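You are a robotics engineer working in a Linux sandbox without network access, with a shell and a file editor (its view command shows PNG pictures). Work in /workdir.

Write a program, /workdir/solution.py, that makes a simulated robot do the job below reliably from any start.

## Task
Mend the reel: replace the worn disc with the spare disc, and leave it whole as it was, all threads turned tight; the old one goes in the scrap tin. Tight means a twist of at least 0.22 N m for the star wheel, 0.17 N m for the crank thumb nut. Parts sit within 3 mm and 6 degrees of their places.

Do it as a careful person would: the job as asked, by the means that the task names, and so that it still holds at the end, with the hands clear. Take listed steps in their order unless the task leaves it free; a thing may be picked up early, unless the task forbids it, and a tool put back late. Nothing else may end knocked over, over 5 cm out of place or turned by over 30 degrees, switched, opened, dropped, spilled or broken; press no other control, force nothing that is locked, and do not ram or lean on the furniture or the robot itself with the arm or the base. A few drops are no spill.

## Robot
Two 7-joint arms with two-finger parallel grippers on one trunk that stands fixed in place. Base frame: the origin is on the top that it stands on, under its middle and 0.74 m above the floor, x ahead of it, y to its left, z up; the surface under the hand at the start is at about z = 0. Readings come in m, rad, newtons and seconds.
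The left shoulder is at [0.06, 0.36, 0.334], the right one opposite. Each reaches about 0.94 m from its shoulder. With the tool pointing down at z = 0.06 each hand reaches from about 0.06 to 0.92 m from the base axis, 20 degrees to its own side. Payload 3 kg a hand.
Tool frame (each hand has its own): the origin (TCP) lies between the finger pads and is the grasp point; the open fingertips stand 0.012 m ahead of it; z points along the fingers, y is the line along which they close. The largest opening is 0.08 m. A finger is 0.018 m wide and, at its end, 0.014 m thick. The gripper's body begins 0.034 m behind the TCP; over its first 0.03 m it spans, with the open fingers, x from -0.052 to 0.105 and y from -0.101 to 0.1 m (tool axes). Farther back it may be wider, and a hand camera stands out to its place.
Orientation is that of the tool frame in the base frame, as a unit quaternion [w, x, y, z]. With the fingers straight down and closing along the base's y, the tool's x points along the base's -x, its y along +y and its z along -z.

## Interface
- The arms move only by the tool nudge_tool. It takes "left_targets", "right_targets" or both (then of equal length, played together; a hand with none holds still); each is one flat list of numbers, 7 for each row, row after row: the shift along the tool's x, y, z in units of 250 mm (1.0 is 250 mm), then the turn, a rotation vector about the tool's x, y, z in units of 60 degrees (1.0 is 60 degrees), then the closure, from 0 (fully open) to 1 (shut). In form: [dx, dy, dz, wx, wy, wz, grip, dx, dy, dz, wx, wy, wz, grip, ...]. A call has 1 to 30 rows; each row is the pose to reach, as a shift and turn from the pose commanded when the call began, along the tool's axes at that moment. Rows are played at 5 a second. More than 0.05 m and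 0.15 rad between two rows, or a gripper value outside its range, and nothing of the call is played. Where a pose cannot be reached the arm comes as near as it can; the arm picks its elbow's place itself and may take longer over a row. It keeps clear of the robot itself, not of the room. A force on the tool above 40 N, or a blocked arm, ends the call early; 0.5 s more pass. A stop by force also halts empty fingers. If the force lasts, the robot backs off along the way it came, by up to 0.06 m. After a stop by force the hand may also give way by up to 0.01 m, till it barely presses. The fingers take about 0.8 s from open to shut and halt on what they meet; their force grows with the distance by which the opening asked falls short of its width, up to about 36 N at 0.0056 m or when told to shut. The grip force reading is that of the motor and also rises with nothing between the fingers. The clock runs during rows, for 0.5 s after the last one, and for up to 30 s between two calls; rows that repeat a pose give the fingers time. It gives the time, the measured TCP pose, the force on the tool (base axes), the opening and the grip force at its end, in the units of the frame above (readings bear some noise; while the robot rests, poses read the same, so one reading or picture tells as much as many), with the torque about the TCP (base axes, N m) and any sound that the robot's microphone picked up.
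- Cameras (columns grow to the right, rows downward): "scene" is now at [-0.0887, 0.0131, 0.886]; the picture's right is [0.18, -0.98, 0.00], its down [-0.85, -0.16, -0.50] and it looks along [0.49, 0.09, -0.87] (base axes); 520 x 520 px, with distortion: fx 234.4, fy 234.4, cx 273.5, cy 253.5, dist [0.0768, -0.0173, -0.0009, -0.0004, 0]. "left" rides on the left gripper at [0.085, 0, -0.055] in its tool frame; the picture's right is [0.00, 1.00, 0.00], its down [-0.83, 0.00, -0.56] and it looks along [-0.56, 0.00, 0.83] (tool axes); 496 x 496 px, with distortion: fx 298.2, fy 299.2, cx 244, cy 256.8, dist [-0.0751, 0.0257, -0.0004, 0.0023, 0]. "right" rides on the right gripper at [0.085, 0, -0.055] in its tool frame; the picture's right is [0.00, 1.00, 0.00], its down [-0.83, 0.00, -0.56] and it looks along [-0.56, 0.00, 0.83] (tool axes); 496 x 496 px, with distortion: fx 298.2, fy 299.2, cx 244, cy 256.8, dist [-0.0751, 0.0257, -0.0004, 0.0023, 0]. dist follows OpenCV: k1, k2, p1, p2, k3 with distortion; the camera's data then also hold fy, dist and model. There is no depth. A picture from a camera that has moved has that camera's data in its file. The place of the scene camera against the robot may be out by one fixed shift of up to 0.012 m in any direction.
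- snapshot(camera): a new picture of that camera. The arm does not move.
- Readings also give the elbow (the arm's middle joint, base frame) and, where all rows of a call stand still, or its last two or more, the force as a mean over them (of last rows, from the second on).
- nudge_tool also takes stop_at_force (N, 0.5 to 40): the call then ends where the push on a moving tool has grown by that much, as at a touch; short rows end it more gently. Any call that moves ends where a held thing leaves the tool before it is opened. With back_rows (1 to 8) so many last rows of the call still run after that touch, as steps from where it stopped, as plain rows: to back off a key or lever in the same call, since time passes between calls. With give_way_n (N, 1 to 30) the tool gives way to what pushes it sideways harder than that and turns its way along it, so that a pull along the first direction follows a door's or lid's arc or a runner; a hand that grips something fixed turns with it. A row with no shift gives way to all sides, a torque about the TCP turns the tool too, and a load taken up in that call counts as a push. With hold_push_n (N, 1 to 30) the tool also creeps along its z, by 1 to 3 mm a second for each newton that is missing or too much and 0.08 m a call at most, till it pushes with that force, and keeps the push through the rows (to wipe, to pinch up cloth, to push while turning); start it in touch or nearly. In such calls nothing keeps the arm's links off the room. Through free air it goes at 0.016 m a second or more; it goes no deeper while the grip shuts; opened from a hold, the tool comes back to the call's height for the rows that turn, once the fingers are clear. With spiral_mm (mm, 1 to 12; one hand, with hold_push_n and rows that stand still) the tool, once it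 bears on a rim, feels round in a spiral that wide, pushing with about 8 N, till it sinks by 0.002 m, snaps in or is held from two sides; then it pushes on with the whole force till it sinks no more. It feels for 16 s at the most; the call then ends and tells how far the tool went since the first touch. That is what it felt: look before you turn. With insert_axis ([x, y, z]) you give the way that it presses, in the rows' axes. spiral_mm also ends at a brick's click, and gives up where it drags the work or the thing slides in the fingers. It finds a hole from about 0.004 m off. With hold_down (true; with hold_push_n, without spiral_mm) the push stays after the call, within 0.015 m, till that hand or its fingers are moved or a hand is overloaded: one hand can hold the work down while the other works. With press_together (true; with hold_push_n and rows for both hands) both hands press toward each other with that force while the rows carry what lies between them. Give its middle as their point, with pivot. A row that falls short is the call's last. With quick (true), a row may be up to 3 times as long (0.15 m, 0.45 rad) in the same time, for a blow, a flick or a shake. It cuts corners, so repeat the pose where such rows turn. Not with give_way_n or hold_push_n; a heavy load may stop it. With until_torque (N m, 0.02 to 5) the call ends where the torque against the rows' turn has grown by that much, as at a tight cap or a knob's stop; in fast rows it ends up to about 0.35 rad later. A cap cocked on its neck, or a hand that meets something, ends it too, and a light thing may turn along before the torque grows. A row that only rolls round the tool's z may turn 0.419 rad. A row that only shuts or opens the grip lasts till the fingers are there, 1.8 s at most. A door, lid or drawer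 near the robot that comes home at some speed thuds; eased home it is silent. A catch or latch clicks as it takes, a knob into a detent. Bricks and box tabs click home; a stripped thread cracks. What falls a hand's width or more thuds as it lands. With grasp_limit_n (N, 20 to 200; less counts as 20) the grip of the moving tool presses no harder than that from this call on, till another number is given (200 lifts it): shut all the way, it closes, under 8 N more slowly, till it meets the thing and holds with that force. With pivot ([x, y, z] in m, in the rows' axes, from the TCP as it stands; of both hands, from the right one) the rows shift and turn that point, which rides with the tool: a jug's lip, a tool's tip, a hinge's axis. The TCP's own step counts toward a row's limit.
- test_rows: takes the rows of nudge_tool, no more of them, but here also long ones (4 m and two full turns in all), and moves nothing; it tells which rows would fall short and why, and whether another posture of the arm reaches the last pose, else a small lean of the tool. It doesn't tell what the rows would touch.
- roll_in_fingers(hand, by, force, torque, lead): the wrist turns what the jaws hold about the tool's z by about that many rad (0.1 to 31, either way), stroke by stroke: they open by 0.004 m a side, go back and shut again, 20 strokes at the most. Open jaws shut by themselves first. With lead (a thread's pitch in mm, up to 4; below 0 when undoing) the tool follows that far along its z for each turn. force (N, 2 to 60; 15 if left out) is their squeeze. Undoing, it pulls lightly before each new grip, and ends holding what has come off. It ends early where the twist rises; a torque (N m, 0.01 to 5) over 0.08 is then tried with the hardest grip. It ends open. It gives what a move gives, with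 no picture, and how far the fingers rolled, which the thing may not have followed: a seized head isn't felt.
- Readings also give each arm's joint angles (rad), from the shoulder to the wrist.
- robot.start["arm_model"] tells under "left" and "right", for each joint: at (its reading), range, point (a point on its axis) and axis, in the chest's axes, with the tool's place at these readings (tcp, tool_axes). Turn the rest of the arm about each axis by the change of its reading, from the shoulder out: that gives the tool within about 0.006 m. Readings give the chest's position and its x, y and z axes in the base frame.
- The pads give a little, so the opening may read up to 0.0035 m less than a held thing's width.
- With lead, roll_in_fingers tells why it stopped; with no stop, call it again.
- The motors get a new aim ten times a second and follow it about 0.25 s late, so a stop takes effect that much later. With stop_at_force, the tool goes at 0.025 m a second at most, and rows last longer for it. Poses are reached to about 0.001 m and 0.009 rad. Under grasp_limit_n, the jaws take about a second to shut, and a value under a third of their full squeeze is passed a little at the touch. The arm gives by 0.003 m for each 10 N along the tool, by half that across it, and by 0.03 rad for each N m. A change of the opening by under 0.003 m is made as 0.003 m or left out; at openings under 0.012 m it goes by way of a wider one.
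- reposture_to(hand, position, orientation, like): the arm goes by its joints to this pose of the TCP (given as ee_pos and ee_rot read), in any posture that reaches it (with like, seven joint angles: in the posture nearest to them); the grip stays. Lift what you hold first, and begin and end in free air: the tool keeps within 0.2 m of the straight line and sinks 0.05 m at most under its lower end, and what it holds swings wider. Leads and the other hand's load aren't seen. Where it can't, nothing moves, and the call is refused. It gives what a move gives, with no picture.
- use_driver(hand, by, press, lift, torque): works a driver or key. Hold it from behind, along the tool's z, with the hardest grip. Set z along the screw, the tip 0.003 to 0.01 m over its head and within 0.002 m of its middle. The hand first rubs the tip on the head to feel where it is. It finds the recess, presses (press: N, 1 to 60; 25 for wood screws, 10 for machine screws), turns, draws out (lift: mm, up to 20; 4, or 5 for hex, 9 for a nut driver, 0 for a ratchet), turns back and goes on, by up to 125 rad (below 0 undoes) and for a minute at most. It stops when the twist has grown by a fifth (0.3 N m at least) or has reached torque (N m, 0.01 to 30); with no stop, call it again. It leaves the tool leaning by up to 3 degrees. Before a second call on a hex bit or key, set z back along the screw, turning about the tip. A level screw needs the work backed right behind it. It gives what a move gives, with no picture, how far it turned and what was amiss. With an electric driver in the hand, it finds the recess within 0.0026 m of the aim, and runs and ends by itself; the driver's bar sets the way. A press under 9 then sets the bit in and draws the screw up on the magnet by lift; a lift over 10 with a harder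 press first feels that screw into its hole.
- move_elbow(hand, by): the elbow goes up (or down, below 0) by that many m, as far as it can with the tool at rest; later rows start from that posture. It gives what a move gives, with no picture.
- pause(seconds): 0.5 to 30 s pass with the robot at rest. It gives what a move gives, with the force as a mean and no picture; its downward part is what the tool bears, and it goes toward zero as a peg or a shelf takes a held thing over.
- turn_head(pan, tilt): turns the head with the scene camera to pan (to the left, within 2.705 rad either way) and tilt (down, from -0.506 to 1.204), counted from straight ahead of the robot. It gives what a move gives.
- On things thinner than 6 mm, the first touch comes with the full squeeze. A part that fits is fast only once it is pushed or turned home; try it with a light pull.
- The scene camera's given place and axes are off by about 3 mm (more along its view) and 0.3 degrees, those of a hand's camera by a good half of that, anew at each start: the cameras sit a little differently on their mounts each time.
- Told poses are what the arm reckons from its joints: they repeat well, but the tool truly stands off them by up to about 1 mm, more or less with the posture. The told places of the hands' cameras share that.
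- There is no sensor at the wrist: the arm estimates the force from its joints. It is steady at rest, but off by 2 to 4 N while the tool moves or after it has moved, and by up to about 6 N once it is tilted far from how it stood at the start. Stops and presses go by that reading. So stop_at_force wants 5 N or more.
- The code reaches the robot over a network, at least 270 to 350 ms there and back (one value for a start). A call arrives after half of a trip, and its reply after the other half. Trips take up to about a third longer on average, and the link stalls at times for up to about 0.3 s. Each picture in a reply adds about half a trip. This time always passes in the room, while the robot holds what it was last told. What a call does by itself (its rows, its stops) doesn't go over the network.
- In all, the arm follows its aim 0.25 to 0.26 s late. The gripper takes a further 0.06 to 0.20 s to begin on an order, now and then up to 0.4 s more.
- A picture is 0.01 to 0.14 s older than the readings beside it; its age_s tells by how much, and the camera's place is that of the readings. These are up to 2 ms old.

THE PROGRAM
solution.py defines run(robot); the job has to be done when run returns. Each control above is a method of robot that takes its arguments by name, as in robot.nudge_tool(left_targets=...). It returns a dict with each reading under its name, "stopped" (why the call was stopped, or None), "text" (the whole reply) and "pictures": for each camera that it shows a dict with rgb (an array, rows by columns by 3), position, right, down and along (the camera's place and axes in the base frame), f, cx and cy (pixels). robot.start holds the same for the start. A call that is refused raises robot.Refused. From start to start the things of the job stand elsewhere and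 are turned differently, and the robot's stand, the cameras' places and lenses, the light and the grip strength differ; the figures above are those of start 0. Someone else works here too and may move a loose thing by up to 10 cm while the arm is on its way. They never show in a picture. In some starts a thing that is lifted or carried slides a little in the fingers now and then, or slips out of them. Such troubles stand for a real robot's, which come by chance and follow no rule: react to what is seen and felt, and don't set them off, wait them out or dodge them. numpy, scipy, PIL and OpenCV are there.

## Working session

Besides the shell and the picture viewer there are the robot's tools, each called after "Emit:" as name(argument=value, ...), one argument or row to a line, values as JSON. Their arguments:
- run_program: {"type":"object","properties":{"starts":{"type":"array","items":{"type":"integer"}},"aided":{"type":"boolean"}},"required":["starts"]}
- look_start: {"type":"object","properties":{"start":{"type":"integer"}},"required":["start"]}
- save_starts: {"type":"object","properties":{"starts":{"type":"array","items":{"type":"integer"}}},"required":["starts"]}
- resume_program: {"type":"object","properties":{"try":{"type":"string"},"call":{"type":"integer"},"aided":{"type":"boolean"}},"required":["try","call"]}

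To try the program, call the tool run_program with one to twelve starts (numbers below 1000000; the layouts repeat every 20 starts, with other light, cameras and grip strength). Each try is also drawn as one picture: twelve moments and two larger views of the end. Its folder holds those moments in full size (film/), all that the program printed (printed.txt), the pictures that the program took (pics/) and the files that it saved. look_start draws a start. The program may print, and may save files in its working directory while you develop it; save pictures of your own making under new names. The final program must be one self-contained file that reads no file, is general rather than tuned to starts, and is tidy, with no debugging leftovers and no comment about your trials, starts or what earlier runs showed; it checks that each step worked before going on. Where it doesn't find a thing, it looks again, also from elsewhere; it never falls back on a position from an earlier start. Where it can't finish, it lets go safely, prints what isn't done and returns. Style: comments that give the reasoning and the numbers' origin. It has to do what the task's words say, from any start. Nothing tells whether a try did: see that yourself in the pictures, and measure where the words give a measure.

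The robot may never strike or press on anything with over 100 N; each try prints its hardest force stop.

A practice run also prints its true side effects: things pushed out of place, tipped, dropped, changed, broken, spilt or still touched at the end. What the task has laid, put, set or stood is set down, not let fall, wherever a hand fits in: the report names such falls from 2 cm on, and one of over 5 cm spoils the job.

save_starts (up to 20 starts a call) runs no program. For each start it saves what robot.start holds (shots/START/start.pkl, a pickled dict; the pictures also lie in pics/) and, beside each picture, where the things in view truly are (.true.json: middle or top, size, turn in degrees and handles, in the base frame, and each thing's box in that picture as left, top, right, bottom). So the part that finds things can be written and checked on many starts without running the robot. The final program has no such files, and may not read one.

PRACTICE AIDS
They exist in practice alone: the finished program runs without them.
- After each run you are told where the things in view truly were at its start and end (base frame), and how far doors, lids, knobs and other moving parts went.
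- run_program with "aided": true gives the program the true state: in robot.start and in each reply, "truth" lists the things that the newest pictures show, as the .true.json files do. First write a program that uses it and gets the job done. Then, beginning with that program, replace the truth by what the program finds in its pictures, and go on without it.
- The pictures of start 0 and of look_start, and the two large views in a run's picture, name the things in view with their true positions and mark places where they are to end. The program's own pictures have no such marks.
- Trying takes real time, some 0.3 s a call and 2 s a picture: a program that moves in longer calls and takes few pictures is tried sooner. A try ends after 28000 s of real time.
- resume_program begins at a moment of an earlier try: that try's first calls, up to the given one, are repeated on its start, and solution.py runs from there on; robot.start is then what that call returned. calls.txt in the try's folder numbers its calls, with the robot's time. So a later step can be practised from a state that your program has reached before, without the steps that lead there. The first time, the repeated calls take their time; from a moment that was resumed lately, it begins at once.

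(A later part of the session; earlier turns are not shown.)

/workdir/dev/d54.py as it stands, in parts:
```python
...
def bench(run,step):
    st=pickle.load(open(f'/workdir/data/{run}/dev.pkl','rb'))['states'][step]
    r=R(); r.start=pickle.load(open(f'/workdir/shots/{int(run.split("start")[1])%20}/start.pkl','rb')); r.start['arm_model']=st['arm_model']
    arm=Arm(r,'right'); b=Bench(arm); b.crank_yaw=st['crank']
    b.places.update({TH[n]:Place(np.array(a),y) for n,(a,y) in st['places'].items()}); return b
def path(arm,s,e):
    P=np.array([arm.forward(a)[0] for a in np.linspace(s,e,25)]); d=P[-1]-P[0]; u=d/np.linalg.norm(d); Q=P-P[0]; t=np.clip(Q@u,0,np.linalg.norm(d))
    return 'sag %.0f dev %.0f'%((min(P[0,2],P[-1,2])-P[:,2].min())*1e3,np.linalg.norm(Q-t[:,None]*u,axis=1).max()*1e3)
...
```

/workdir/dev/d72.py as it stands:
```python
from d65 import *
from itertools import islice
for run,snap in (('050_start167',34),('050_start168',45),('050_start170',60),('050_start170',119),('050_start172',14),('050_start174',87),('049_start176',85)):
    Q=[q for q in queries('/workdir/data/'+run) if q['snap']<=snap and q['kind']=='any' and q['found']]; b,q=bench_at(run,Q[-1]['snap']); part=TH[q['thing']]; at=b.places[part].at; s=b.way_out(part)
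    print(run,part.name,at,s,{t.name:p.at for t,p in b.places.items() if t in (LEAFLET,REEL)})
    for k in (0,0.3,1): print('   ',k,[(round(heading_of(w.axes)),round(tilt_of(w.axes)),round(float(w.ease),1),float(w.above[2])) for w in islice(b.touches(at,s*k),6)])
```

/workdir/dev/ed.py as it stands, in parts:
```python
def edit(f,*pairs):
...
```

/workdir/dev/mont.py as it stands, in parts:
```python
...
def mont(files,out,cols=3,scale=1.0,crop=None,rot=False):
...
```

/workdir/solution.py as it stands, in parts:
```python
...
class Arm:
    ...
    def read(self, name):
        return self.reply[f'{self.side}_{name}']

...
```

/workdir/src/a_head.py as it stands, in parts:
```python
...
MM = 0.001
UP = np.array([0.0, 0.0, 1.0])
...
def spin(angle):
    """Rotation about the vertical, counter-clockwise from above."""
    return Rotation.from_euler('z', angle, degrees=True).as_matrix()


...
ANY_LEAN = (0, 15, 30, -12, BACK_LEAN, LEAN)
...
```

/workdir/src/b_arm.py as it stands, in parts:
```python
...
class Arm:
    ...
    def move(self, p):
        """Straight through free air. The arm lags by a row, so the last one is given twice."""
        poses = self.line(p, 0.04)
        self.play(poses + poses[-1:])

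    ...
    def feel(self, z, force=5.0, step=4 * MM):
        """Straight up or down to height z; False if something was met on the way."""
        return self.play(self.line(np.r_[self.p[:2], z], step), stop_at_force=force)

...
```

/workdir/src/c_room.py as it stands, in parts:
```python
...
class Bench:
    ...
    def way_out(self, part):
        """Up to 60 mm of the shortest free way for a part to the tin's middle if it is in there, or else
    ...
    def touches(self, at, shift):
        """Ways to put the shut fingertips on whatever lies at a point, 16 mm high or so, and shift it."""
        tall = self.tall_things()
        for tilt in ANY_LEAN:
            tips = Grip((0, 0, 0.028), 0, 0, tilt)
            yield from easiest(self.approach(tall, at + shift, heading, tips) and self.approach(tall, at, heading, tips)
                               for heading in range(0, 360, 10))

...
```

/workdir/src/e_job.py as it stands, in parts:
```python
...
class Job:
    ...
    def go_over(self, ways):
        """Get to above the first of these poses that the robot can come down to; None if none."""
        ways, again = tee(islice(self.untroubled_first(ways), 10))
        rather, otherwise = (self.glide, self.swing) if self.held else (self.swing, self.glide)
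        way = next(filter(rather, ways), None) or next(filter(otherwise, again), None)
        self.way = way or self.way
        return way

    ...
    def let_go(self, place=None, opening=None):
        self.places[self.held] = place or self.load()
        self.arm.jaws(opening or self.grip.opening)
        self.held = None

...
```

```bash
cd /workdir/dev; cat ed.py; python - <<'E'
import ed
ed.edit('e_job',
("""        self.arm.feel(way.p[2] - 2 * MM)
        self.let_go()
""","""        if not self.arm.feel(way.p[2] - 2 * MM):
            self.arm.move(self.arm.p + 1.5 * MM * UP)     # fingers that bear on the bench jam as they open
        self.let_go()
"""),
("""        arm, shift = self.arm, self.bench.way_out(part)
        way = self.go_over(self.bench.touches(self.places[part].at, shift))
        if way is None:
            raise Trouble""","""        arm, whole = self.arm, self.bench.way_out(part)
        for shift in (whole, whole / 4):
            way = self.go_over(self.bench.touches(self.places[part].at, shift))
            if way:
                break
        else:
            raise Trouble"""),
("[:2]) < 0.03\n            if not (self.search","[:2]) < 0.1     # the hand stops late after a slip\n            if not (self.search"))
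ed.edit('c_room',("""        for tilt in ANY_LEAN:
            tips""","""        for tilt in (*ANY_LEAN, 55):    # the last one has the camera right over the tips
            tips"""))
E
timeout 550 python d72.py 2>&1 | tail -50; cat build.py
```

```text
def edit(f,*pairs):
    p=f if f.startswith('/') else '/workdir/src/'+f; s=open(p).read()
    for a,b in pairs:
        if isinstance(a,tuple):
            i=s.index(a[0]); j=s.index(a[1],i); s=s[:i]+b+s[j:]
        else:
            assert a in s,(f,a); s=s.replace(a,b)
    open(p,'w').write(s)
050_start167 upturned thumb nut [ 0.453 -0.007  0.   ] [-0.025 -0.055  0.   ] {'leaflet': array([0.62 , 0.008, 0.   ]), 'reel': array([0.352, 0.1  , 0.   ])}
    0 [(70, 30, 0.0, 0.16)]
    0.3 [(70, 30, 0.0, 0.16)]
    1 []
050_start168 fallen crank [0.307 0.084 0.   ] [ 0.01  -0.059  0.   ] {'leaflet': array([0.557, 0.064, 0.   ]), 'reel': array([0.302, 0.15 , 0.   ])}
    0 []
    0.3 []
    1 []
050_start170 crank [0.448 0.002 0.   ] [ 0.03  -0.052  0.   ] {'leaflet': array([0.619, 0.171, 0.   ]), 'reel': array([0.352, 0.1  , 0.   ])}
    0 [(150, 15, 0.9, 0.34)]
    0.3 []
    1 []
050_start170 fallen sleeve [0.411 0.013 0.   ] [-0.059 -0.009  0.   ] {'leaflet': array([0.619, 0.171, 0.   ]), 'reel': array([0.352, 0.1  , 0.   ])}
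    0 [(90, 15, -0.0, 0.16), (130, 30, 0.8, 0.34), (80, 30, 0.0, 0.16), (-50, -25, 0.8, 0.34), (-60, -25, 0.8, 0.34), (-70, -25, 0.7, 0.34)]
    0.3 [(80, 30, 0.0, 0.16), (-60, -25, 0.8, 0.34), (-70, -25, 0.7, 0.34), (-80, -25, 0.7, 0.34), (270, -25, 0.6, 0.34), (260, -25, 0.4, 0.34)]
    1 [(-70, -25, 0.7, 0.34), (-80, -25, 0.7, 0.34), (270, -25, 0.6, 0.34), (260, -25, 0.4, 0.34), (250, -25, 0.1, 0.16)]
050_start172 thumb nut [0.259 0.21  0.   ] [-0.046 -0.039  0.   ] {'leaflet': array([0.621, 0.324, 0.   ]), 'reel': array([0.352, 0.2  , 0.   ])}
    0 []
    0.3 []
    1 []
050_start174 sleeve [ 0.557 -0.053  0.   ] [ 0.012 -0.059  0.   ] {'leaflet': array([0.546, 0.27 , 0.   ]), 'reel': array([0.55 , 0.002, 0.   ])}
    0 []
    0.3 []
    1 []
049_start176 upturned star wheel [0.412 0.045 0.   ] [-0.037 -0.047  0.   ] {'leaflet': array([0.519, 0.269, 0.   ]), 'reel': array([0.303, 0.149, 0.   ])}
    0 [(80, 30, 0.1, 0.16), (70, 30, 0.0, 0.22), (260, -25, 0.4, 0.34), (250, -25, 0.3, 0.34)]
    0.3 [(80, 30, 0.1, 0.16), (260, -25, 0.4, 0.34), (250, -25, 0.3, 0.34)]
    1 [(260, -25, 0.4, 0.34), (250, -25, 0.3, 0.34)]
"""build.py MODE [run step]: MODE dev | final"""
import sys,pickle,glob,os
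S='/workdir/src/'; D='/workdir/dev/'; mode=sys.argv[1]; rd=lambda f: open(f).read()
out='\n\n\n'.join(rd(S+f).strip('\n') for f in ('a_head.py','b_arm.py','c_room.py','d_see.py','e_job.py'))+'\n'
res='None'
if len(sys.argv)>2:
    d=glob.glob(f'/workdir/data/{sys.argv[2]}')[0]; st=pickle.load(open(d+'/dev.pkl','rb'))['states'][int(sys.argv[3])]; st.update(eval(os.environ.get('EXTRA','{}'))); res=repr(st); print(d,'call',st['call'])
if mode=='dev': out+=f'\nRESUME = {res}\nTOPPLE = {os.environ.get("TOPPLE","").split(",")}\n'+rd(D+'harness.py')
if mode=='dev' and os.environ.get('EXP'): out+=rd(D+os.environ['EXP'])
open('/workdir/solution.py','w').write(out)Traceback (most recent call last):
  File "<stdin>", line 2, in <module>
  File "/workdir/dev/ed.py", line 2, in edit
    p=f if f.startswith('/') else '/workdir/src/'+f; s=open(p).read()
                                                       ~~~~^^^
FileNotFoundError: [Errno 2] No such file or directory: '/workdir/src/e_job'
```

```bash
cd /workdir/dev; python - <<'E'
import ed
ed.edit('e_job.py',
("""        self.arm.feel(way.p[2] - 2 * MM)
        self.let_go()
""","""        if not self.arm.feel(way.p[2] - 2 * MM):
            self.arm.move(self.arm.p + 1.5 * MM * UP)     # fingers that bear on the bench jam as they open
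        self.let_go()
"""),
("""        arm, shift = self.arm, self.bench.way_out(part)
        way = self.go_over(self.bench.touches(self.places[part].at, shift))
        if way is None:
            raise Trouble""","""        arm, whole = self.arm, self.bench.way_out(part)
        for shift in (whole, whole / 4):
            way = self.go_over(self.bench.touches(self.places[part].at, shift))
            if way:
                break
        else:
            raise Trouble"""),
("[:2]) < 0.03\n            if not (self.search","[:2]) < 0.1     # the hand stops late after a slip\n            if not (self.search"))
ed.edit('c_room.py',("""        for tilt in ANY_LEAN:
            tips""","""        for tilt in (*ANY_LEAN, 55):    # the last one has the camera right over the tips
            tips"""))
E
cat vlib.py | head -20; timeout 550 python d72.py 2>&1 | tail -50
```

```text
import sys; sys.path.insert(0,'/workdir/dev')
from ds import *
from mont import mont
S='/workdir/src/'
exec(''.join(open(S+f).read()+'\n' for f in ('a_head.py','b_arm.py','c_room.py','d_see.py')),globals())
TH={t.name:t for t in (*STACK,SPARE,TIN,REEL,LEAFLET)}
def view_of(q,shift=np.zeros(3)):
    v=View(picture(q['file']),q['hand'][1]@shift if q['hand'] else 0)
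    if q['hand']: v=v.without(b for piece in FINGER for b in on_both_fingers(piece,*q['hand']))
    return v
def overlay(v,bodies,size=330,text='',margin=12,edges=False):
    pts,_=v.outline(bodies,3); px=v.project(pts); allp=np.clip(v.project(np.vstack(bodies)),0,v.rgb.shape[0]); lo,hi=allp.min(0)-margin,allp.max(0)+margin; c=(lo+hi)/2; k=size/(hi-lo).max()
    M=np.array([[k,0,size/2-k*c[0]],[0,k,size/2-k*c[1]]]); src=(255*(v.rgb[...,::-1]/255.)**0.65).astype(np.uint8)
    if edges: src=np.repeat((255*np.linalg.norm(v.edges,axis=2)).astype(np.uint8)[...,None],3,2)
    src[v.open==0]=src[v.open==0]*0.75+(40,0,0)
    im=cv2.warpAffine(src,M,(size,size),flags=cv2.INTER_CUBIC)
    for p in px*k+M[:,2]: cv2.circle(im,(int(p[0]*16),int(p[1]*16)),14,(0,255,0),-1,cv2.LINE_AA,4)
    cv2.putText(im,text,(2,12),0,0.42,(0,255,255),1); return im
050_start167 upturned thumb nut [ 0.453 -0.007  0.   ] [-0.025 -0.055  0.   ] {'leaflet': array([0.62 , 0.008, 0.   ]), 'reel': array([0.352, 0.1  , 0.   ])}
    0 [(70, 30, 0.0, 0.16)]
    0.3 [(70, 30, 0.0, 0.16)]
    1 []
050_start168 fallen crank [0.307 0.084 0.   ] [ 0.01  -0.059  0.   ] {'leaflet': array([0.557, 0.064, 0.   ]), 'reel': array([0.302, 0.15 , 0.   ])}
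    0 []
    0.3 []
    1 []
050_start170 crank [0.448 0.002 0.   ] [ 0.03  -0.052  0.   ] {'leaflet': array([0.619, 0.171, 0.   ]), 'reel': array([0.352, 0.1  , 0.   ])}
    0 [(150, 15, 0.9, 0.34)]
    0.3 []
    1 []
050_start170 fallen sleeve [0.411 0.013 0.   ] [-0.059 -0.009  0.   ] {'leaflet': array([0.619, 0.171, 0.   ]), 'reel': array([0.352, 0.1  , 0.   ])}
    0 [(90, 15, -0.0, 0.16), (130, 30, 0.8, 0.34), (80, 30, 0.0, 0.16), (-50, -25, 0.8, 0.34), (-60, -25, 0.8, 0.34), (-70, -25, 0.7, 0.34)]
    0.3 [(80, 30, 0.0, 0.16), (-60, -25, 0.8, 0.34), (-70, -25, 0.7, 0.34), (-80, -25, 0.7, 0.34), (270, -25, 0.6, 0.34), (260, -25, 0.4, 0.34)]
    1 [(-70, -25, 0.7, 0.34), (-80, -25, 0.7, 0.34), (270, -25, 0.6, 0.34), (260, -25, 0.4, 0.34), (250, -25, 0.1, 0.16)]
050_start172 thumb nut [0.259 0.21  0.   ] [-0.046 -0.039  0.   ] {'leaflet': array([0.621, 0.324, 0.   ]), 'reel': array([0.352, 0.2  , 0.   ])}
    0 []
    0.3 []
    1 []
050_start174 sleeve [ 0.557 -0.053  0.   ] [ 0.012 -0.059  0.   ] {'leaflet': array([0.546, 0.27 , 0.   ]), 'reel': array([0.55 , 0.002, 0.   ])}
    0 [(100, 55, 0.9, 0.34), (90, 55, 0.8, 0.34)]
    0.3 [(100, 55, 0.9, 0.34), (90, 55, 0.8, 0.34)]
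    1 [(100, 55, 0.9, 0.34), (90, 55, 0.8, 0.34)]
049_start176 upturned star wheel [0.412 0.045 0.   ] [-0.037 -0.047  0.   ] {'leaflet': array([0.519, 0.269, 0.   ]), 'reel': array([0.303, 0.149, 0.   ])}
    0 [(80, 30, 0.1, 0.16), (70, 30, 0.0, 0.22), (260, -25, 0.4, 0.34), (250, -25, 0.3, 0.34)]
    0.3 [(80, 30, 0.1, 0.16), (260, -25, 0.4, 0.34), (250, -25, 0.3, 0.34)]
    1 [(260, -25, 0.4, 0.34), (250, -25, 0.3, 0.34)]
```

```bash
cd /workdir/dev; python - <<'E'
import ed
ed.edit('e_job.py',
("""        arm, whole = self.arm, self.bench.way_out(part)
        for shift in (whole, whole / 4):
""","""        arm, best = self.arm, self.bench.way_out(part)
        for shift in (share * spin(aside) @ best for share in (1, 0.3) for aside in (0, 45, -45)):
"""))
E
sed -i 's/for k in (0,0.3,1): print(.*$/for k,a in ((1,45),(1,-45),(.3,45),(.3,-45)): print("   ",k,a,[(round(heading_of(w.axes)),round(tilt_of(w.axes)),round(float(w.ease),1),float(w.above[2])) for w in islice(b.touches(at,spin(a)@s*k),3)])/' d72.py; timeout 550 python d72.py 2>&1 | tail -50; python lint.py; python build.py final
```

```text
050_start167 upturned thumb nut [ 0.453 -0.007  0.   ] [-0.025 -0.055  0.   ] {'leaflet': array([0.62 , 0.008, 0.   ]), 'reel': array([0.352, 0.1  , 0.   ])}
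    1 45 []
    1 -45 []
    0.3 45 [(70, 30, 0.0, 0.16)]
    0.3 -45 [(70, 30, 0.0, 0.16)]
050_start168 fallen crank [0.307 0.084 0.   ] [ 0.01  -0.059  0.   ] {'leaflet': array([0.557, 0.064, 0.   ]), 'reel': array([0.302, 0.15 , 0.   ])}
    1 45 []
    1 -45 []
    0.3 45 []
    0.3 -45 []
050_start170 crank [0.448 0.002 0.   ] [ 0.03  -0.052  0.   ] {'leaflet': array([0.619, 0.171, 0.   ]), 'reel': array([0.352, 0.1  , 0.   ])}
    1 45 []
    1 -45 [(150, 15, 0.9, 0.34)]
    0.3 45 []
    0.3 -45 [(150, 15, 0.9, 0.34)]
050_start170 fallen sleeve [0.411 0.013 0.   ] [-0.059 -0.009  0.   ] {'leaflet': array([0.619, 0.171, 0.   ]), 'reel': array([0.352, 0.1  , 0.   ])}
    1 45 [(130, 30, 0.8, 0.34), (-50, -25, 0.8, 0.34), (-60, -25, 0.8, 0.34)]
    1 -45 []
    0.3 45 [(130, 30, 0.8, 0.34), (-50, -25, 0.8, 0.34), (-60, -25, 0.8, 0.34)]
    0.3 -45 [(-80, -25, 0.7, 0.34), (270, -25, 0.6, 0.34)]
050_start172 thumb nut [0.259 0.21  0.   ] [-0.046 -0.039  0.   ] {'leaflet': array([0.621, 0.324, 0.   ]), 'reel': array([0.352, 0.2  , 0.   ])}
    1 45 []
    1 -45 []
    0.3 45 []
    0.3 -45 []
050_start174 sleeve [ 0.557 -0.053  0.   ] [ 0.012 -0.059  0.   ] {'leaflet': array([0.546, 0.27 , 0.   ]), 'reel': array([0.55 , 0.002, 0.   ])}
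    1 45 [(100, 55, 0.9, 0.34), (90, 55, 0.8, 0.34)]
    1 -45 [(100, 55, 0.9, 0.34), (90, 55, 0.8, 0.34)]
    0.3 45 [(100, 55, 0.9, 0.34), (90, 55, 0.8, 0.34)]
    0.3 -45 [(100, 55, 0.9, 0.34), (90, 55, 0.8, 0.34)]
049_start176 upturned star wheel [0.412 0.045 0.   ] [-0.037 -0.047  0.   ] {'leaflet': array([0.519, 0.269, 0.   ]), 'reel': array([0.303, 0.149, 0.   ])}
    1 45 [(260, -25, 0.4, 0.34), (250, -25, 0.3, 0.34)]
    1 -45 [(260, -25, 0.4, 0.34), (250, -25, 0.3, 0.34)]
    0.3 45 [(80, 30, 0.1, 0.16), (70, 30, 0.0, 0.22), (260, -25, 0.4, 0.34)]
    0.3 -45 [(80, 30, 0.1, 0.16), (260, -25, 0.4, 0.34), (250, -25, 0.3, 0.34)]
```

```bash
cd /workdir; cp solution.py dev/final_051.py; rm -rf src_051; cp -r src src_051; python -c "import ast;ast.parse(open('solution.py').read())"; wc solution.py; cat dev/keep.sh
```

```text
 1757 10932 87403 solution.py
#!/bin/bash
# copy the pictures of runs into data/
for d in /workdir/runs/$1_*; do n=$(basename $d); mkdir -p /workdir/data/$n; cp -r $d/pics $d/dev.pkl $d/trace.txt $d/printed.txt /workdir/data/$n/ 2>/dev/null; done; du -sh /workdir/data
```

Emit:
run_program(
  starts=[200,201,202,203,204,205,206,207,208,209,210,211],
)

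```text
start 200: the program ran to its end; ended at 1968 s after 901 calls; force stops 0; side effects: none; picture: runs/051_start200/film.png
truly, at the start (base frame, m): spare disc middle [0.291, -0.066, 0.005], turned 71.0 degrees; drag cover middle [0.352, 0.1, 0.115], turned -90.0 degrees; reel crank middle [0.352, 0.087, 0.18], turned -90.0 degrees; star wheel middle [0.352, 0.098, 0.154], turned -90.0 degrees; crank thumb nut middle [0.352, 0.1, 0.177], turned -90.0 degrees; troll scrap top [0.417, -0.176, 0.004], turned -106.0 degrees; scrap tin middle [0.417, -0.176, 0.014], turned -106.0 degrees; leaflet middle [0.576, 0.19, 0.133], turned -92.0 degrees
truly, at the end (base frame, m): drag cover middle [0.352, 0.1, 0.115], turned -92.0 degrees; spacer sleeve middle [0.352, 0.1, 0.141], turned 8.0 degrees; reel crank middle [0.352, 0.087, 0.18], turned -90.0 degrees; star wheel middle [0.351, 0.102, 0.154], turned 125.0 degrees; crank thumb nut middle [0.352, 0.1, 0.177], turned -39.0 degrees; worn disc middle [0.416, -0.178, 0.009], turned 141.0 degrees; troll scrap top [0.417, -0.176, 0.004], turned -106.0 degrees; scrap tin middle [0.417, -0.176, 0.014], turned -106.0 degrees; leaflet middle [0.576, 0.19, 0.133], turned -92.0 degrees
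Setback: a part slipped out of the fingers
Setback: the sleeve slid in the fingers
Setback: the sleeve slid in the fingers
Setback: the sleeve is not where it was
Setback: a part slipped out of the fingers
Setback: the fingers met something over the fallen sleeve
Setback: the fingers met something over the sleeve
The star wheel is tight at 0.78 N m.
The thumb nut is tight at 0.42 N m.
The reel is mended, and the worn disc is in the tin.

start 201: the program ran to its end; ended at 1365 s after 615 calls; force stops 0; side effects: none; picture: runs/051_start201/film.png
truly, at the start (base frame, m): spare disc middle [0.777, -0.142, 0.005], turned -66.0 degrees; drag cover middle [0.55, 0.002, 0.115], turned 0.0 degrees; spacer sleeve middle [0.55, 0.002, 0.141], turned 0.0 degrees; reel crank middle [0.563, 0.002, 0.18], turned 0.0 degrees; star wheel middle [0.552, 0.002, 0.154], turned 0.0 degrees; crank thumb nut middle [0.55, 0.002, 0.177], turned 0.0 degrees; troll scrap top [0.703, 0.055, 0.004], turned -143.0 degrees; leaflet middle [0.547, 0.297, 0.133], turned -3.0 degrees
truly, at the end (base frame, m): spare disc middle [0.55, 0.002, 0.101], turned -91.0 degrees; drag cover middle [0.55, 0.002, 0.115], turned 6.0 degrees; spacer sleeve middle [0.55, 0.001, 0.141], turned -35.0 degrees; reel crank middle [0.563, 0.002, 0.18], turned 0.0 degrees; star wheel middle [0.548, 0.001, 0.154], turned -144.0 degrees; crank thumb nut middle [0.55, 0.002, 0.177], turned 70.0 degrees; worn disc middle [0.7, 0.063, 0.009], turned 162.0 degrees; troll scrap top [0.703, 0.055, 0.004], turned -143.0 degrees; scrap tin middle [0.703, 0.055, 0.014], turned -143.0 degrees; leaflet middle [0.547, 0.297, 0.133], turned -3.0 degrees
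The star wheel is tight at 0.67 N m.
The thumb nut is tight at 0.45 N m.
The reel is mended, and the worn disc is in the tin.

start 202: the program ran to its end; ended at 1472 s after 655 calls; force stops 0; side effects: none; picture: runs/051_start202/film.png
truly, at the start (base frame, m): spare disc middle [0.554, -0.118, 0.005], turned -75.0 degrees; drag cover middle [0.55, 0.002, 0.115], turned 0.0 degrees; spacer sleeve middle [0.55, 0.002, 0.141], turned 0.0 degrees; reel crank middle [0.563, 0.002, 0.18], turned 0.0 degrees; star wheel middle [0.552, 0.002, 0.154], turned 0.0 degrees; crank thumb nut middle [0.55, 0.002, 0.177], turned 0.0 degrees; troll scrap top [0.753, -0.048, 0.004], turned 172.0 degrees; leaflet middle [0.465, 0.312, 0.133], turned 3.0 degrees
truly, at the end (base frame, m): spare disc middle [0.551, 0.001, 0.101], turned 112.0 degrees; drag cover middle [0.55, 0.002, 0.115], turned 50.0 degrees; spacer sleeve middle [0.55, 0.001, 0.141], turned -12.0 degrees; reel crank middle [0.563, 0.002, 0.18], turned -1.0 degrees; star wheel middle [0.548, 0.001, 0.154], turned -145.0 degrees; crank thumb nut middle [0.55, 0.002, 0.177], turned 79.0 degrees; worn disc middle [0.754, -0.049, 0.009], turned 126.0 degrees; troll scrap top [0.753, -0.048, 0.004], turned 172.0 degrees; scrap tin middle [0.753, -0.048, 0.014], turned 172.0 degrees; leaflet middle [0.465, 0.312, 0.133], turned 3.0 degrees
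The star wheel is tight at 0.87 N m.
The thumb nut is tight at 0.34 N m.
The reel is mended, and the worn disc is in the tin.

start 203: the program ran to its end; ended at 1883 s after 707 calls; force stops 0; side effects: none; picture: runs/051_start203/film.png
truly, at the start (base frame, m): spare disc middle [0.207, -0.069, 0.005], turned 92.0 degrees; drag cover middle [0.352, 0.1, 0.115], turned -90.0 degrees; reel crank middle [0.352, 0.087, 0.18], turned -90.0 degrees; star wheel middle [0.352, 0.098, 0.154], turned -90.0 degrees; crank thumb nut middle [0.352, 0.1, 0.177], turned -90.0 degrees; troll scrap top [0.406, -0.123, 0.004], turned -111.0 degrees; leaflet middle [0.619, -0.011, 0.133], turned -99.0 degrees; scrap tin middle [0.406, -0.123, 0.014], turned -111.0 degrees
truly, at the end (base frame, m): drag cover middle [0.352, 0.1, 0.115], turned -87.0 degrees; spacer sleeve middle [0.353, 0.1, 0.141], turned 144.0 degrees; reel crank middle [0.371, -0.059, 0.016], turned -83.0 degrees; star wheel middle [0.351, 0.102, 0.154], turned 124.0 degrees; crank thumb nut middle [0.26, 0.201, 0.008], turned -177.0 degrees; worn disc middle [0.409, -0.128, 0.009], turned -41.0 degrees; troll scrap top [0.401, -0.124, 0.004], turned -108.0 degrees; scrap tin middle [0.401, -0.124, 0.014], turned -108.0 degrees; leaflet middle [0.619, -0.011, 0.133], turned -99.0 degrees
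Setback: a part slipped out of the fingers
The star wheel is tight at 0.80 N m.
Setback: the crank slid in the fingers
Setback: a part slipped out of the fingers
Setback: the fallen crank had to be drawn into the open
Setback: the crank is not where it was
Setback: the jaws did not close on the crank
Setback: the crank had to be drawn into the open
Setback: the jaws did not close on the crank
Setback: the jaws did not close on the crank
Setback: the crank had to be drawn into the open
Setback: the fallen crank had to be drawn into the open
Setback: the jaws did not close on the crank
Stopped, as the crank is not where it was. Not in place: crank, thumb nut.

start 204: the program ran to its end; ended at 1469 s after 663 calls; force stops 0; side effects: none; picture: runs/051_start204/film.png
truly, at the start (base frame, m): spare disc middle [0.699, -0.135, 0.005], turned -60.0 degrees; drag cover middle [0.55, 0.002, 0.115], turned 0.0 degrees; spacer sleeve middle [0.55, 0.002, 0.141], turned 0.0 degrees; reel crank middle [0.563, 0.002, 0.18], turned 0.0 degrees; star wheel middle [0.552, 0.002, 0.154], turned 0.0 degrees; crank thumb nut middle [0.55, 0.002, 0.177], turned 0.0 degrees; troll scrap top [0.712, 0.055, 0.004], turned 11.0 degrees; leaflet middle [0.642, 0.305, 0.133], turned 2.0 degrees
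truly, at the end (base frame, m): spare disc middle [0.55, 0.003, 0.101], turned 155.0 degrees; drag cover middle [0.551, 0.002, 0.115], turned 10.0 degrees; spacer sleeve middle [0.55, 0.002, 0.141], turned 129.0 degrees; reel crank middle [0.563, 0.002, 0.18], turned 0.0 degrees; star wheel middle [0.548, 0.001, 0.154], turned -144.0 degrees; crank thumb nut middle [0.55, 0.002, 0.177], turned 82.0 degrees; worn disc middle [0.713, 0.056, 0.009], turned 146.0 degrees; troll scrap top [0.712, 0.055, 0.004], turned 11.0 degrees; scrap tin middle [0.712, 0.055, 0.014], turned 11.0 degrees; leaflet middle [0.642, 0.305, 0.133], turned 2.0 degrees
Setback: the arm was stopped in row 9 (right hand): the arm was blocked (hand on something outside); the commanded pose is now the measured one
The star wheel is tight at 0.83 N m.
The thumb nut is tight at 0.30 N m.
The reel is mended, and the worn disc is in the tin.

start 205: the program ran to its end; ended at 1450 s after 659 calls; force stops 0; side effects: none; picture: runs/051_start205/film.png
truly, at the start (base frame, m): spare disc middle [0.283, -0.096, 0.005], turned 169.0 degrees; drag cover middle [0.352, 0.1, 0.115], turned -90.0 degrees; reel crank middle [0.352, 0.087, 0.18], turned -90.0 degrees; star wheel middle [0.352, 0.098, 0.154], turned -90.0 degrees; crank thumb nut middle [0.352, 0.1, 0.177], turned -90.0 degrees; troll scrap top [0.424, -0.036, 0.004], turned -97.0 degrees; leaflet middle [0.65, 0.019, 0.133], turned -96.0 degrees; scrap tin middle [0.424, -0.036, 0.014], turned -97.0 degrees
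truly, at the end (base frame, m): drag cover middle [0.352, 0.1, 0.115], turned -100.0 degrees; reel crank middle [0.351, 0.087, 0.18], turned -91.0 degrees; star wheel middle [0.351, 0.102, 0.154], turned 125.0 degrees; crank thumb nut middle [0.352, 0.1, 0.177], turned -19.0 degrees; worn disc middle [0.422, -0.034, 0.009], turned 120.0 degrees; troll scrap top [0.424, -0.036, 0.004], turned -97.0 degrees; leaflet middle [0.65, 0.019, 0.133], turned -96.0 degrees; scrap tin middle [0.424, -0.036, 0.014], turned -97.0 degrees
Setback: the sleeve is not where it was
The star wheel is tight at 0.73 N m.
The thumb nut is tight at 0.39 N m.
The reel is mended, and the worn disc is in the tin.

start 206: the program ran to its end; ended at 1335 s after 624 calls; force stops 0; side effects: none; picture: runs/051_start206/film.png
truly, at the start (base frame, m): spare disc middle [0.607, -0.113, 0.005], turned 160.0 degrees; drag cover middle [0.55, 0.002, 0.115], turned 0.0 degrees; spacer sleeve middle [0.55, 0.002, 0.141], turned 0.0 degrees; reel crank middle [0.563, 0.002, 0.18], turned 0.0 degrees; star wheel middle [0.552, 0.002, 0.154], turned 0.0 degrees; crank thumb nut middle [0.55, 0.002, 0.177], turned 0.0 degrees; troll scrap top [0.718, -0.011, 0.004], turned -12.0 degrees; leaflet middle [0.539, 0.29, 0.133], turned 4.0 degrees
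truly, at the end (base frame, m): spare disc middle [0.55, 0.002, 0.101], turned -5.0 degrees; drag cover middle [0.55, 0.002, 0.115], turned 150.0 degrees; spacer sleeve middle [0.55, 0.002, 0.141], turned -110.0 degrees; reel crank middle [0.563, 0.002, 0.18], turned 0.0 degrees; star wheel middle [0.548, 0.001, 0.154], turned -145.0 degrees; crank thumb nut middle [0.55, 0.002, 0.177], turned 67.0 degrees; worn disc middle [0.72, -0.014, 0.009], turned 123.0 degrees; troll scrap top [0.718, -0.011, 0.004], turned -12.0 degrees; scrap tin middle [0.718, -0.011, 0.014], turned -12.0 degrees; leaflet middle [0.539, 0.29, 0.133], turned 4.0 degrees
The star wheel is tight at 0.74 N m.
The thumb nut is tight at 0.53 N m.
The reel is mended, and the worn disc is in the tin.

start 207: the program ran to its end; ended at 1441 s after 636 calls; force stops 1, the hardest at 40 N; side effects: none; picture: runs/051_start207/film.png
truly, at the start (base frame, m): spare disc middle [0.272, 0.026, 0.005], turned 23.0 degrees; drag cover middle [0.352, 0.1, 0.115], turned -90.0 degrees; reel crank middle [0.352, 0.087, 0.18], turned -90.0 degrees; star wheel middle [0.352, 0.098, 0.154], turned -90.0 degrees; crank thumb nut middle [0.352, 0.1, 0.177], turned -90.0 degrees; troll scrap top [0.256, -0.161, 0.004], turned -147.0 degrees; leaflet middle [0.62, 0.01, 0.133], turned -75.0 degrees
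truly, at the end (base frame, m): drag cover middle [0.352, 0.1, 0.115], turned -90.0 degrees; reel crank middle [0.352, 0.087, 0.18], turned -90.0 degrees; star wheel middle [0.351, 0.102, 0.154], turned 123.0 degrees; crank thumb nut middle [0.352, 0.1, 0.177], turned -2.0 degrees; worn disc middle [0.255, -0.162, 0.009], turned 102.0 degrees; troll scrap top [0.256, -0.161, 0.004], turned -147.0 degrees; scrap tin middle [0.256, -0.161, 0.014], turned -147.0 degrees; leaflet middle [0.62, 0.01, 0.133], turned -75.0 degrees
Setback: the arm was stopped in row 17 (right hand): the force on the tool passed its limit at 40 N (the readings are from after the stop); the commanded pose is now the measured one
The star wheel is tight at 0.85 N m.
The thumb nut is tight at 0.45 N m.
The reel is mended, and the worn disc is in the tin.

start 208: the program ran to its end; ended at 1553 s after 702 calls; force stops 0; side effects: none; picture: runs/051_start208/film.png
truly, at the start (base frame, m): spare disc middle [0.304, -0.159, 0.005], turned 125.0 degrees; drag cover middle [0.302, 0.15, 0.115], turned -90.0 degrees; reel crank middle [0.302, 0.137, 0.18], turned -90.0 degrees; star wheel middle [0.302, 0.148, 0.154], turned -90.0 degrees; crank thumb nut middle [0.302, 0.15, 0.177], turned -90.0 degrees; troll scrap top [0.31, -0.026, 0.004], turned 117.0 degrees; leaflet middle [0.559, 0.063, 0.133], turned -88.0 degrees
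truly, at the end (base frame, m): drag cover middle [0.301, 0.151, 0.115], turned 153.0 degrees; reel crank middle [0.302, 0.137, 0.18], turned -90.0 degrees; star wheel middle [0.304, 0.149, 0.154], turned -18.0 degrees; crank thumb nut middle [0.302, 0.15, 0.177], turned -51.0 degrees; worn disc middle [0.301, -0.029, 0.009], turned -48.0 degrees; troll scrap top [0.31, -0.026, 0.004], turned 117.0 degrees; scrap tin middle [0.31, -0.026, 0.014], turned 117.0 degrees; leaflet middle [0.559, 0.063, 0.133], turned -88.0 degrees
Setback: a part slipped out of the fingers
Setback: a part slipped out of the fingers
The star wheel is tight at 0.93 N m.
The thumb nut is tight at 0.48 N m.
The reel is mended, and the worn disc is in the tin.

start 209: the program ran to its end; ended at 1603 s after 710 calls; force stops 0; side effects: none; picture: runs/051_start209/film.png
truly, at the start (base frame, m): spare disc middle [0.332, 0.005, 0.005], turned -41.0 degrees; drag cover middle [0.302, 0.15, 0.115], turned -90.0 degrees; reel crank middle [0.302, 0.137, 0.18], turned -90.0 degrees; star wheel middle [0.302, 0.148, 0.154], turned -90.0 degrees; crank thumb nut middle [0.302, 0.15, 0.177], turned -90.0 degrees; troll scrap top [0.378, -0.116, 0.004], turned -75.0 degrees; leaflet middle [0.572, 0.197, 0.133], turned -86.0 degrees; scrap tin middle [0.378, -0.116, 0.014], turned -75.0 degrees
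truly, at the end (base frame, m): drag cover middle [0.302, 0.15, 0.115], turned -94.0 degrees; spacer sleeve middle [0.302, 0.15, 0.141], turned -34.0 degrees; reel crank middle [0.302, 0.137, 0.18], turned -90.0 degrees; star wheel middle [0.301, 0.152, 0.154], turned 124.0 degrees; crank thumb nut middle [0.302, 0.15, 0.177], turned -38.0 degrees; worn disc middle [0.378, -0.116, 0.009], turned -52.0 degrees; troll scrap top [0.378, -0.116, 0.004], turned -75.0 degrees; scrap tin middle [0.378, -0.116, 0.014], turned -75.0 degrees; leaflet middle [0.572, 0.197, 0.133], turned -86.0 degrees
Setback: a part slipped out of the fingers
The star wheel is tight at 0.77 N m.
Setback: the crank slid in the fingers
The thumb nut is tight at 0.45 N m.
The reel is mended, and the worn disc is in the tin.

start 210: the program ran to its end; ended at 1400 s after 632 calls; force stops 0; side effects: none; picture: runs/051_start210/film.png
truly, at the start (base frame, m): spare disc middle [0.258, -0.078, 0.005], turned 153.0 degrees; drag cover middle [0.352, 0.1, 0.115], turned -90.0 degrees; reel crank middle [0.352, 0.087, 0.18], turned -90.0 degrees; star wheel middle [0.352, 0.098, 0.154], turned -90.0 degrees; crank thumb nut middle [0.352, 0.1, 0.177], turned -90.0 degrees; troll scrap top [0.387, -0.055, 0.004], turned 122.0 degrees; leaflet middle [0.62, 0.169, 0.133], turned -94.0 degrees
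truly, at the end (base frame, m): drag cover middle [0.352, 0.099, 0.115], turned -89.0 degrees; reel crank middle [0.352, 0.087, 0.18], turned -90.0 degrees; star wheel middle [0.351, 0.102, 0.154], turned 126.0 degrees; crank thumb nut middle [0.352, 0.1, 0.177], turned -11.0 degrees; worn disc middle [0.39, -0.055, 0.009], turned -9.0 degrees; troll scrap top [0.387, -0.055, 0.004], turned 122.0 degrees; scrap tin middle [0.387, -0.055, 0.014], turned 122.0 degrees; leaflet middle [0.62, 0.169, 0.133], turned -94.0 degrees
The star wheel is tight at 0.75 N m.
The thumb nut is tight at 0.49 N m.
The reel is mended, and the worn disc is in the tin.

start 211: the program ran to its end; ended at 1738 s after 763 calls; force stops 0; side effects: none; picture: runs/051_start211/film.png
truly, at the start (base frame, m): spare disc middle [0.282, 0.08, 0.005], turned 166.0 degrees; drag cover middle [0.352, 0.1, 0.115], turned -90.0 degrees; reel crank middle [0.352, 0.087, 0.18], turned -90.0 degrees; star wheel middle [0.352, 0.098, 0.154], turned -90.0 degrees; crank thumb nut middle [0.352, 0.1, 0.177], turned -90.0 degrees; troll scrap top [0.365, -0.131, 0.004], turned -166.0 degrees; leaflet middle [0.639, 0.096, 0.133], turned -83.0 degrees
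truly, at the end (base frame, m): drag cover middle [0.352, 0.1, 0.115], turned -89.0 degrees; reel crank middle [0.352, 0.087, 0.18], turned -90.0 degrees; star wheel middle [0.351, 0.102, 0.154], turned 124.0 degrees; crank thumb nut middle [0.352, 0.1, 0.177], turned -5.0 degrees; worn disc middle [0.367, -0.143, 0.009], turned -108.0 degrees; troll scrap top [0.365, -0.131, 0.004], turned -166.0 degrees; scrap tin middle [0.365, -0.131, 0.014], turned -166.0 degrees; leaflet middle [0.639, 0.096, 0.133], turned -83.0 degrees
Setback: a part slipped out of the fingers
Setback: a part slipped out of the fingers
Setback: the fallen sleeve had to be drawn into the open
The star wheel is tight at 0.88 N m.
The thumb nut is tight at 0.44 N m.
The reel is mended, and the worn disc is in the tin.
```

```bash
cd /workdir; dev/keep.sh 051; ls runs/051_start203 runs/051_start203/film; ls runs/051_start203/pics | wc -l; ls runs/051_start203/pics | tail -8; tail -5 runs/051_start203/calls.txt; for s in runs/051_*; do cp $s/calls.txt data/$(basename $s)/; done; grep -n "stopped\|blocked" runs/051_start204/calls.txt | head
```

```text
2.3G	/workdir/data
runs/051_start203:
calls.txt
film
film.png
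pics
printed.txt
solution.py

runs/051_start203/film:
00_0s.png
01_83s.png
02_123s.png
03_193s.png
04_274s.png
05_427s.png
06_600s.png
07_872s.png
08_1027s.png
09_1278s.png
10_1533s.png
11_1883s.png
200
756_right.json
756_right.png
759_right.json
759_right.png
764_right.json
764_right.png
767_right.json
767_right.png
703 1872.5 s nudge_tool
704 1875.2 s nudge_tool
705 1875.7 s snapshot
706 1880.7 s nudge_tool
707 1883.1 s nudge_tool
```

View /workdir/runs/051_start203/film.png

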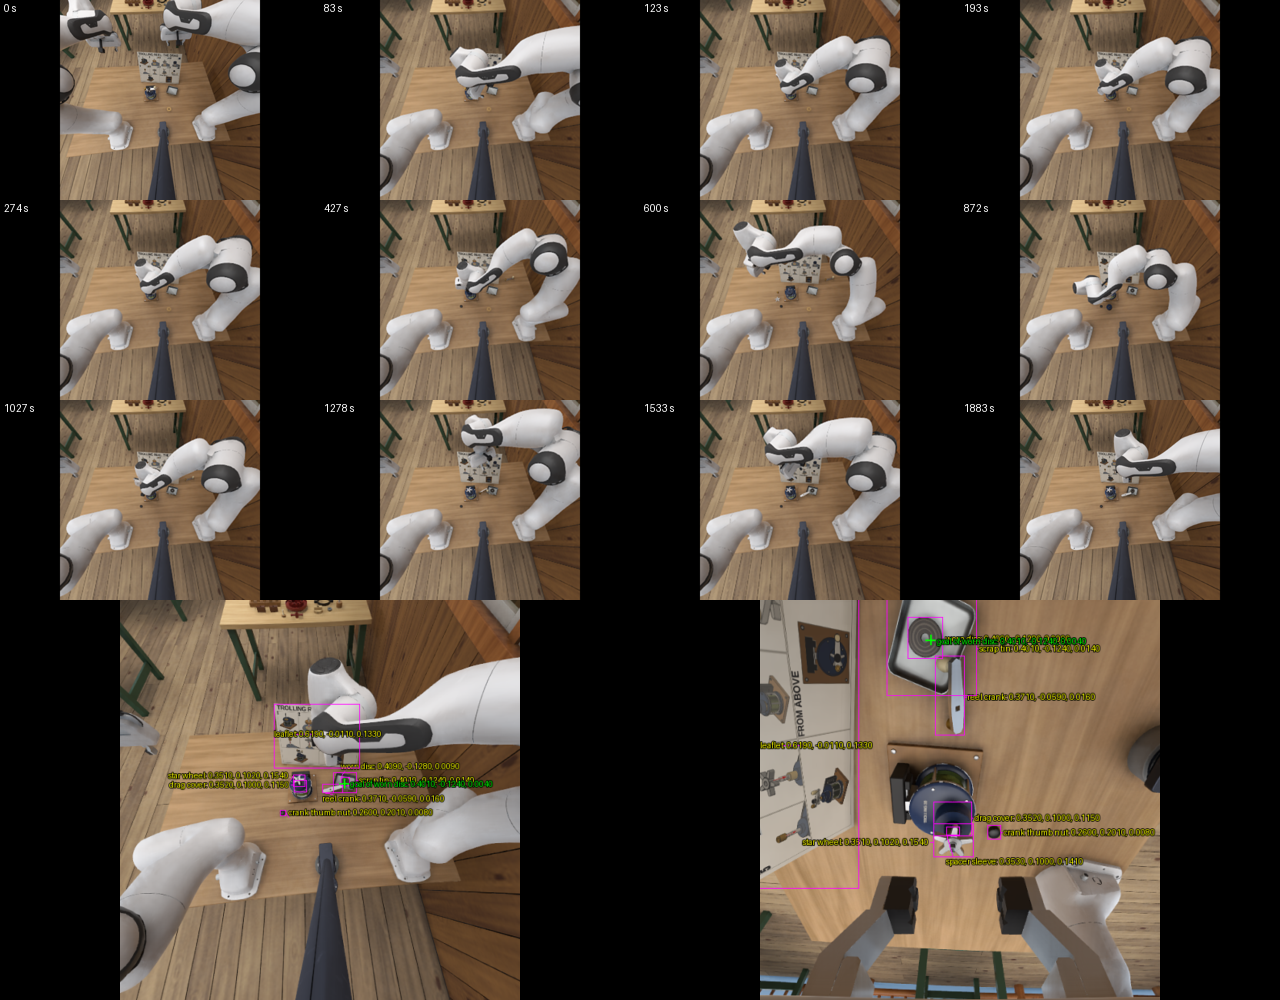

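```bash
cd /workdir/dev; cat mont.py; cat > seq.py <<'E'
import sys,glob,os,cv2,numpy as np
from mont import mont
run,a,b=sys.argv[1],int(sys.argv[2]),int(sys.argv[3]); size=int(sys.argv[4]) if len(sys.argv)>4 else 250
ims=[]
for f in sorted(glob.glob(f'/workdir/data/{run}/pics/*_right.png'),key=lambda f:int(os.path.basename(f).split('_')[0])):
    n=int(os.path.basename(f).split('_')[0])
    if a<=n<=b:
        im=cv2.resize(cv2.imread(f),(size,size),interpolation=cv2.INTER_AREA); cv2.putText(im,str(n),(2,14),0,0.5,(0,255,255),1); ims.append(im)
print(len(ims)); mont(ims,'/workdir/pics/m.png',1500//size)
E
python seq.py 051_start203 490 620
```

```text
import sys,cv2,numpy as np
def mont(files,out,cols=3,scale=1.0,crop=None,rot=False):
    ims=[]
    for f in files:
        im=cv2.imread(f) if isinstance(f,str) else f
        if crop: im=im[crop[1]:crop[3],crop[0]:crop[2]]
        if rot: im=im[::-1,::-1]
        im=cv2.resize(im,None,fx=scale,fy=scale,interpolation=cv2.INTER_CUBIC)
        if isinstance(f,str): cv2.putText(im,'/'.join(f.split('/')[-3::2]).replace('.png',''),(3,14),0,0.5,(0,255,255),1)
        ims.append(im)
    h=max(i.shape[0] for i in ims); w=max(i.shape[1] for i in ims)
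    ims=[np.pad(i,((0,h-i.shape[0]),(0,w-i.shape[1]),(0,0))) for i in ims]
    while len(ims)%cols: ims.append(np.zeros_like(ims[0]))
    cv2.imwrite(out,np.vstack([np.hstack(ims[i:i+cols]) for i in range(0,len(ims),cols)]))
if __name__=='__main__':
    import argparse
    a=argparse.ArgumentParser(); a.add_argument('files',nargs='+'); a.add_argument('-o',default='/workdir/pics/m.png'); a.add_argument('-c',type=int,default=3); a.add_argument('-s',type=float,default=1); a.add_argument('--crop',type=int,nargs=4); a.add_argument('-r',action='store_true')
    a=a.parse_args(); mont(a.files,a.o,a.c,a.s,a.crop,a.r)
17
```

View /workdir/pics/m.png

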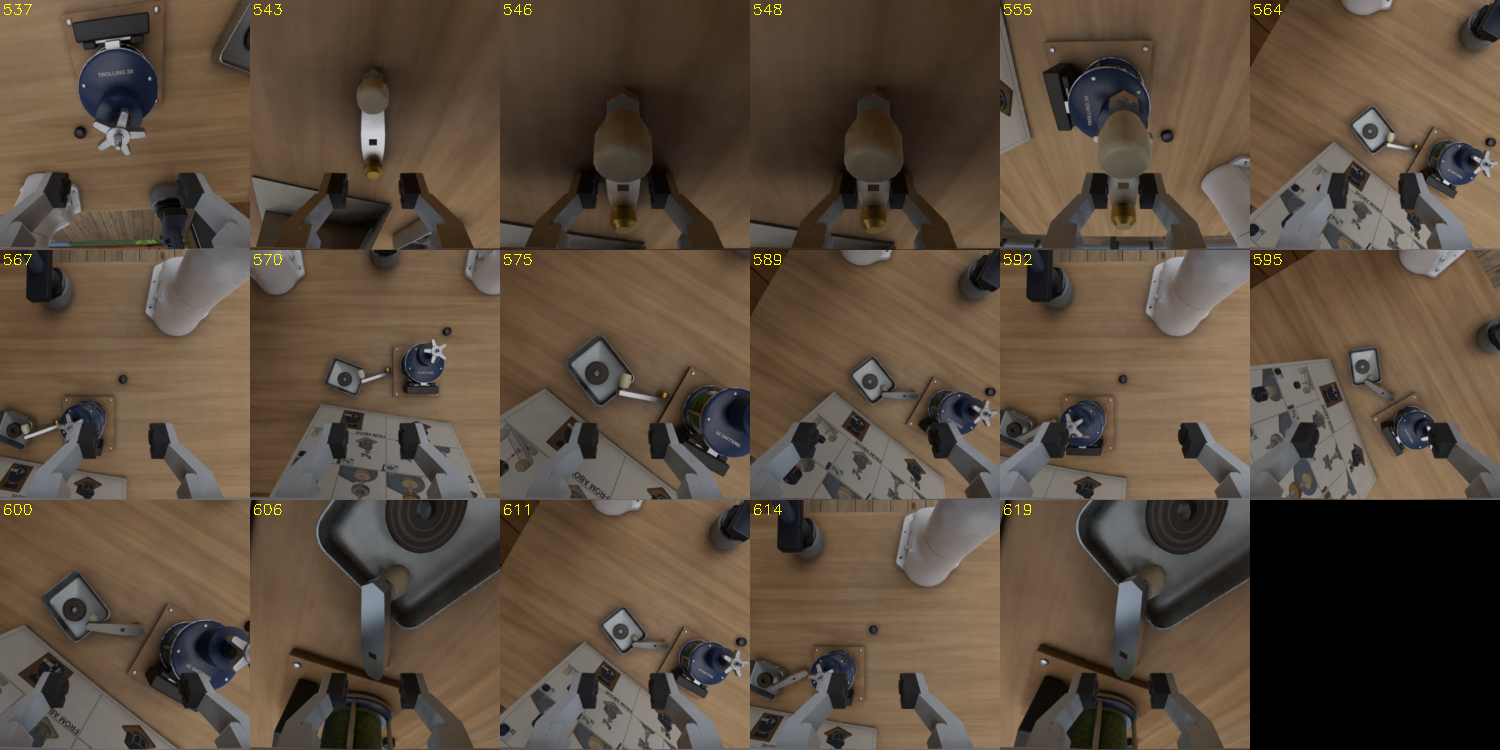

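```bash
cd /workdir/dev; cat slides.py; timeout 300 python slides.py 2>&1 | tail -40; grep -l "slid in\|sits awry" ../data/*/printed.txt
```

```text
import sys,pickle,glob,numpy as np
for d in sys.argv[1:]:
    Q=pickle.load(open(d+'/dev.pkl','rb'))['queries']; print(d)
    for q in Q:
        if q['held'] and q['held'][0]==q['thing'] and q['true'] and q['guess']:
            p,axes,o=q['hand']; e=(q['true'][0]-q['guess'][0])*1000
            t=[v for n,v in q['truth'].items() if q['thing'].split()[-1] in n and ('disc' not in n or n==q['thing']) and not (q['thing']=='crank' and 'nut' in n)][0]
            print('  snap',q['snap'],q['thing'].ljust(15),'z %.0f'%(p[2]*1000),'world',e.round(1),'tool',(axes.T@e).round(1),'tilt',t.get('tilt'),'w %.1f'%(o*1000))
../data/029_start29/printed.txt
../data/033_start43/printed.txt
../data/039_start100/printed.txt
../data/039_start101/printed.txt
../data/040_start115/printed.txt
../data/040_start117/printed.txt
../data/040_start119/printed.txt
../data/051_start200/printed.txt
../data/051_start203/printed.txt
../data/051_start209/printed.txt
```

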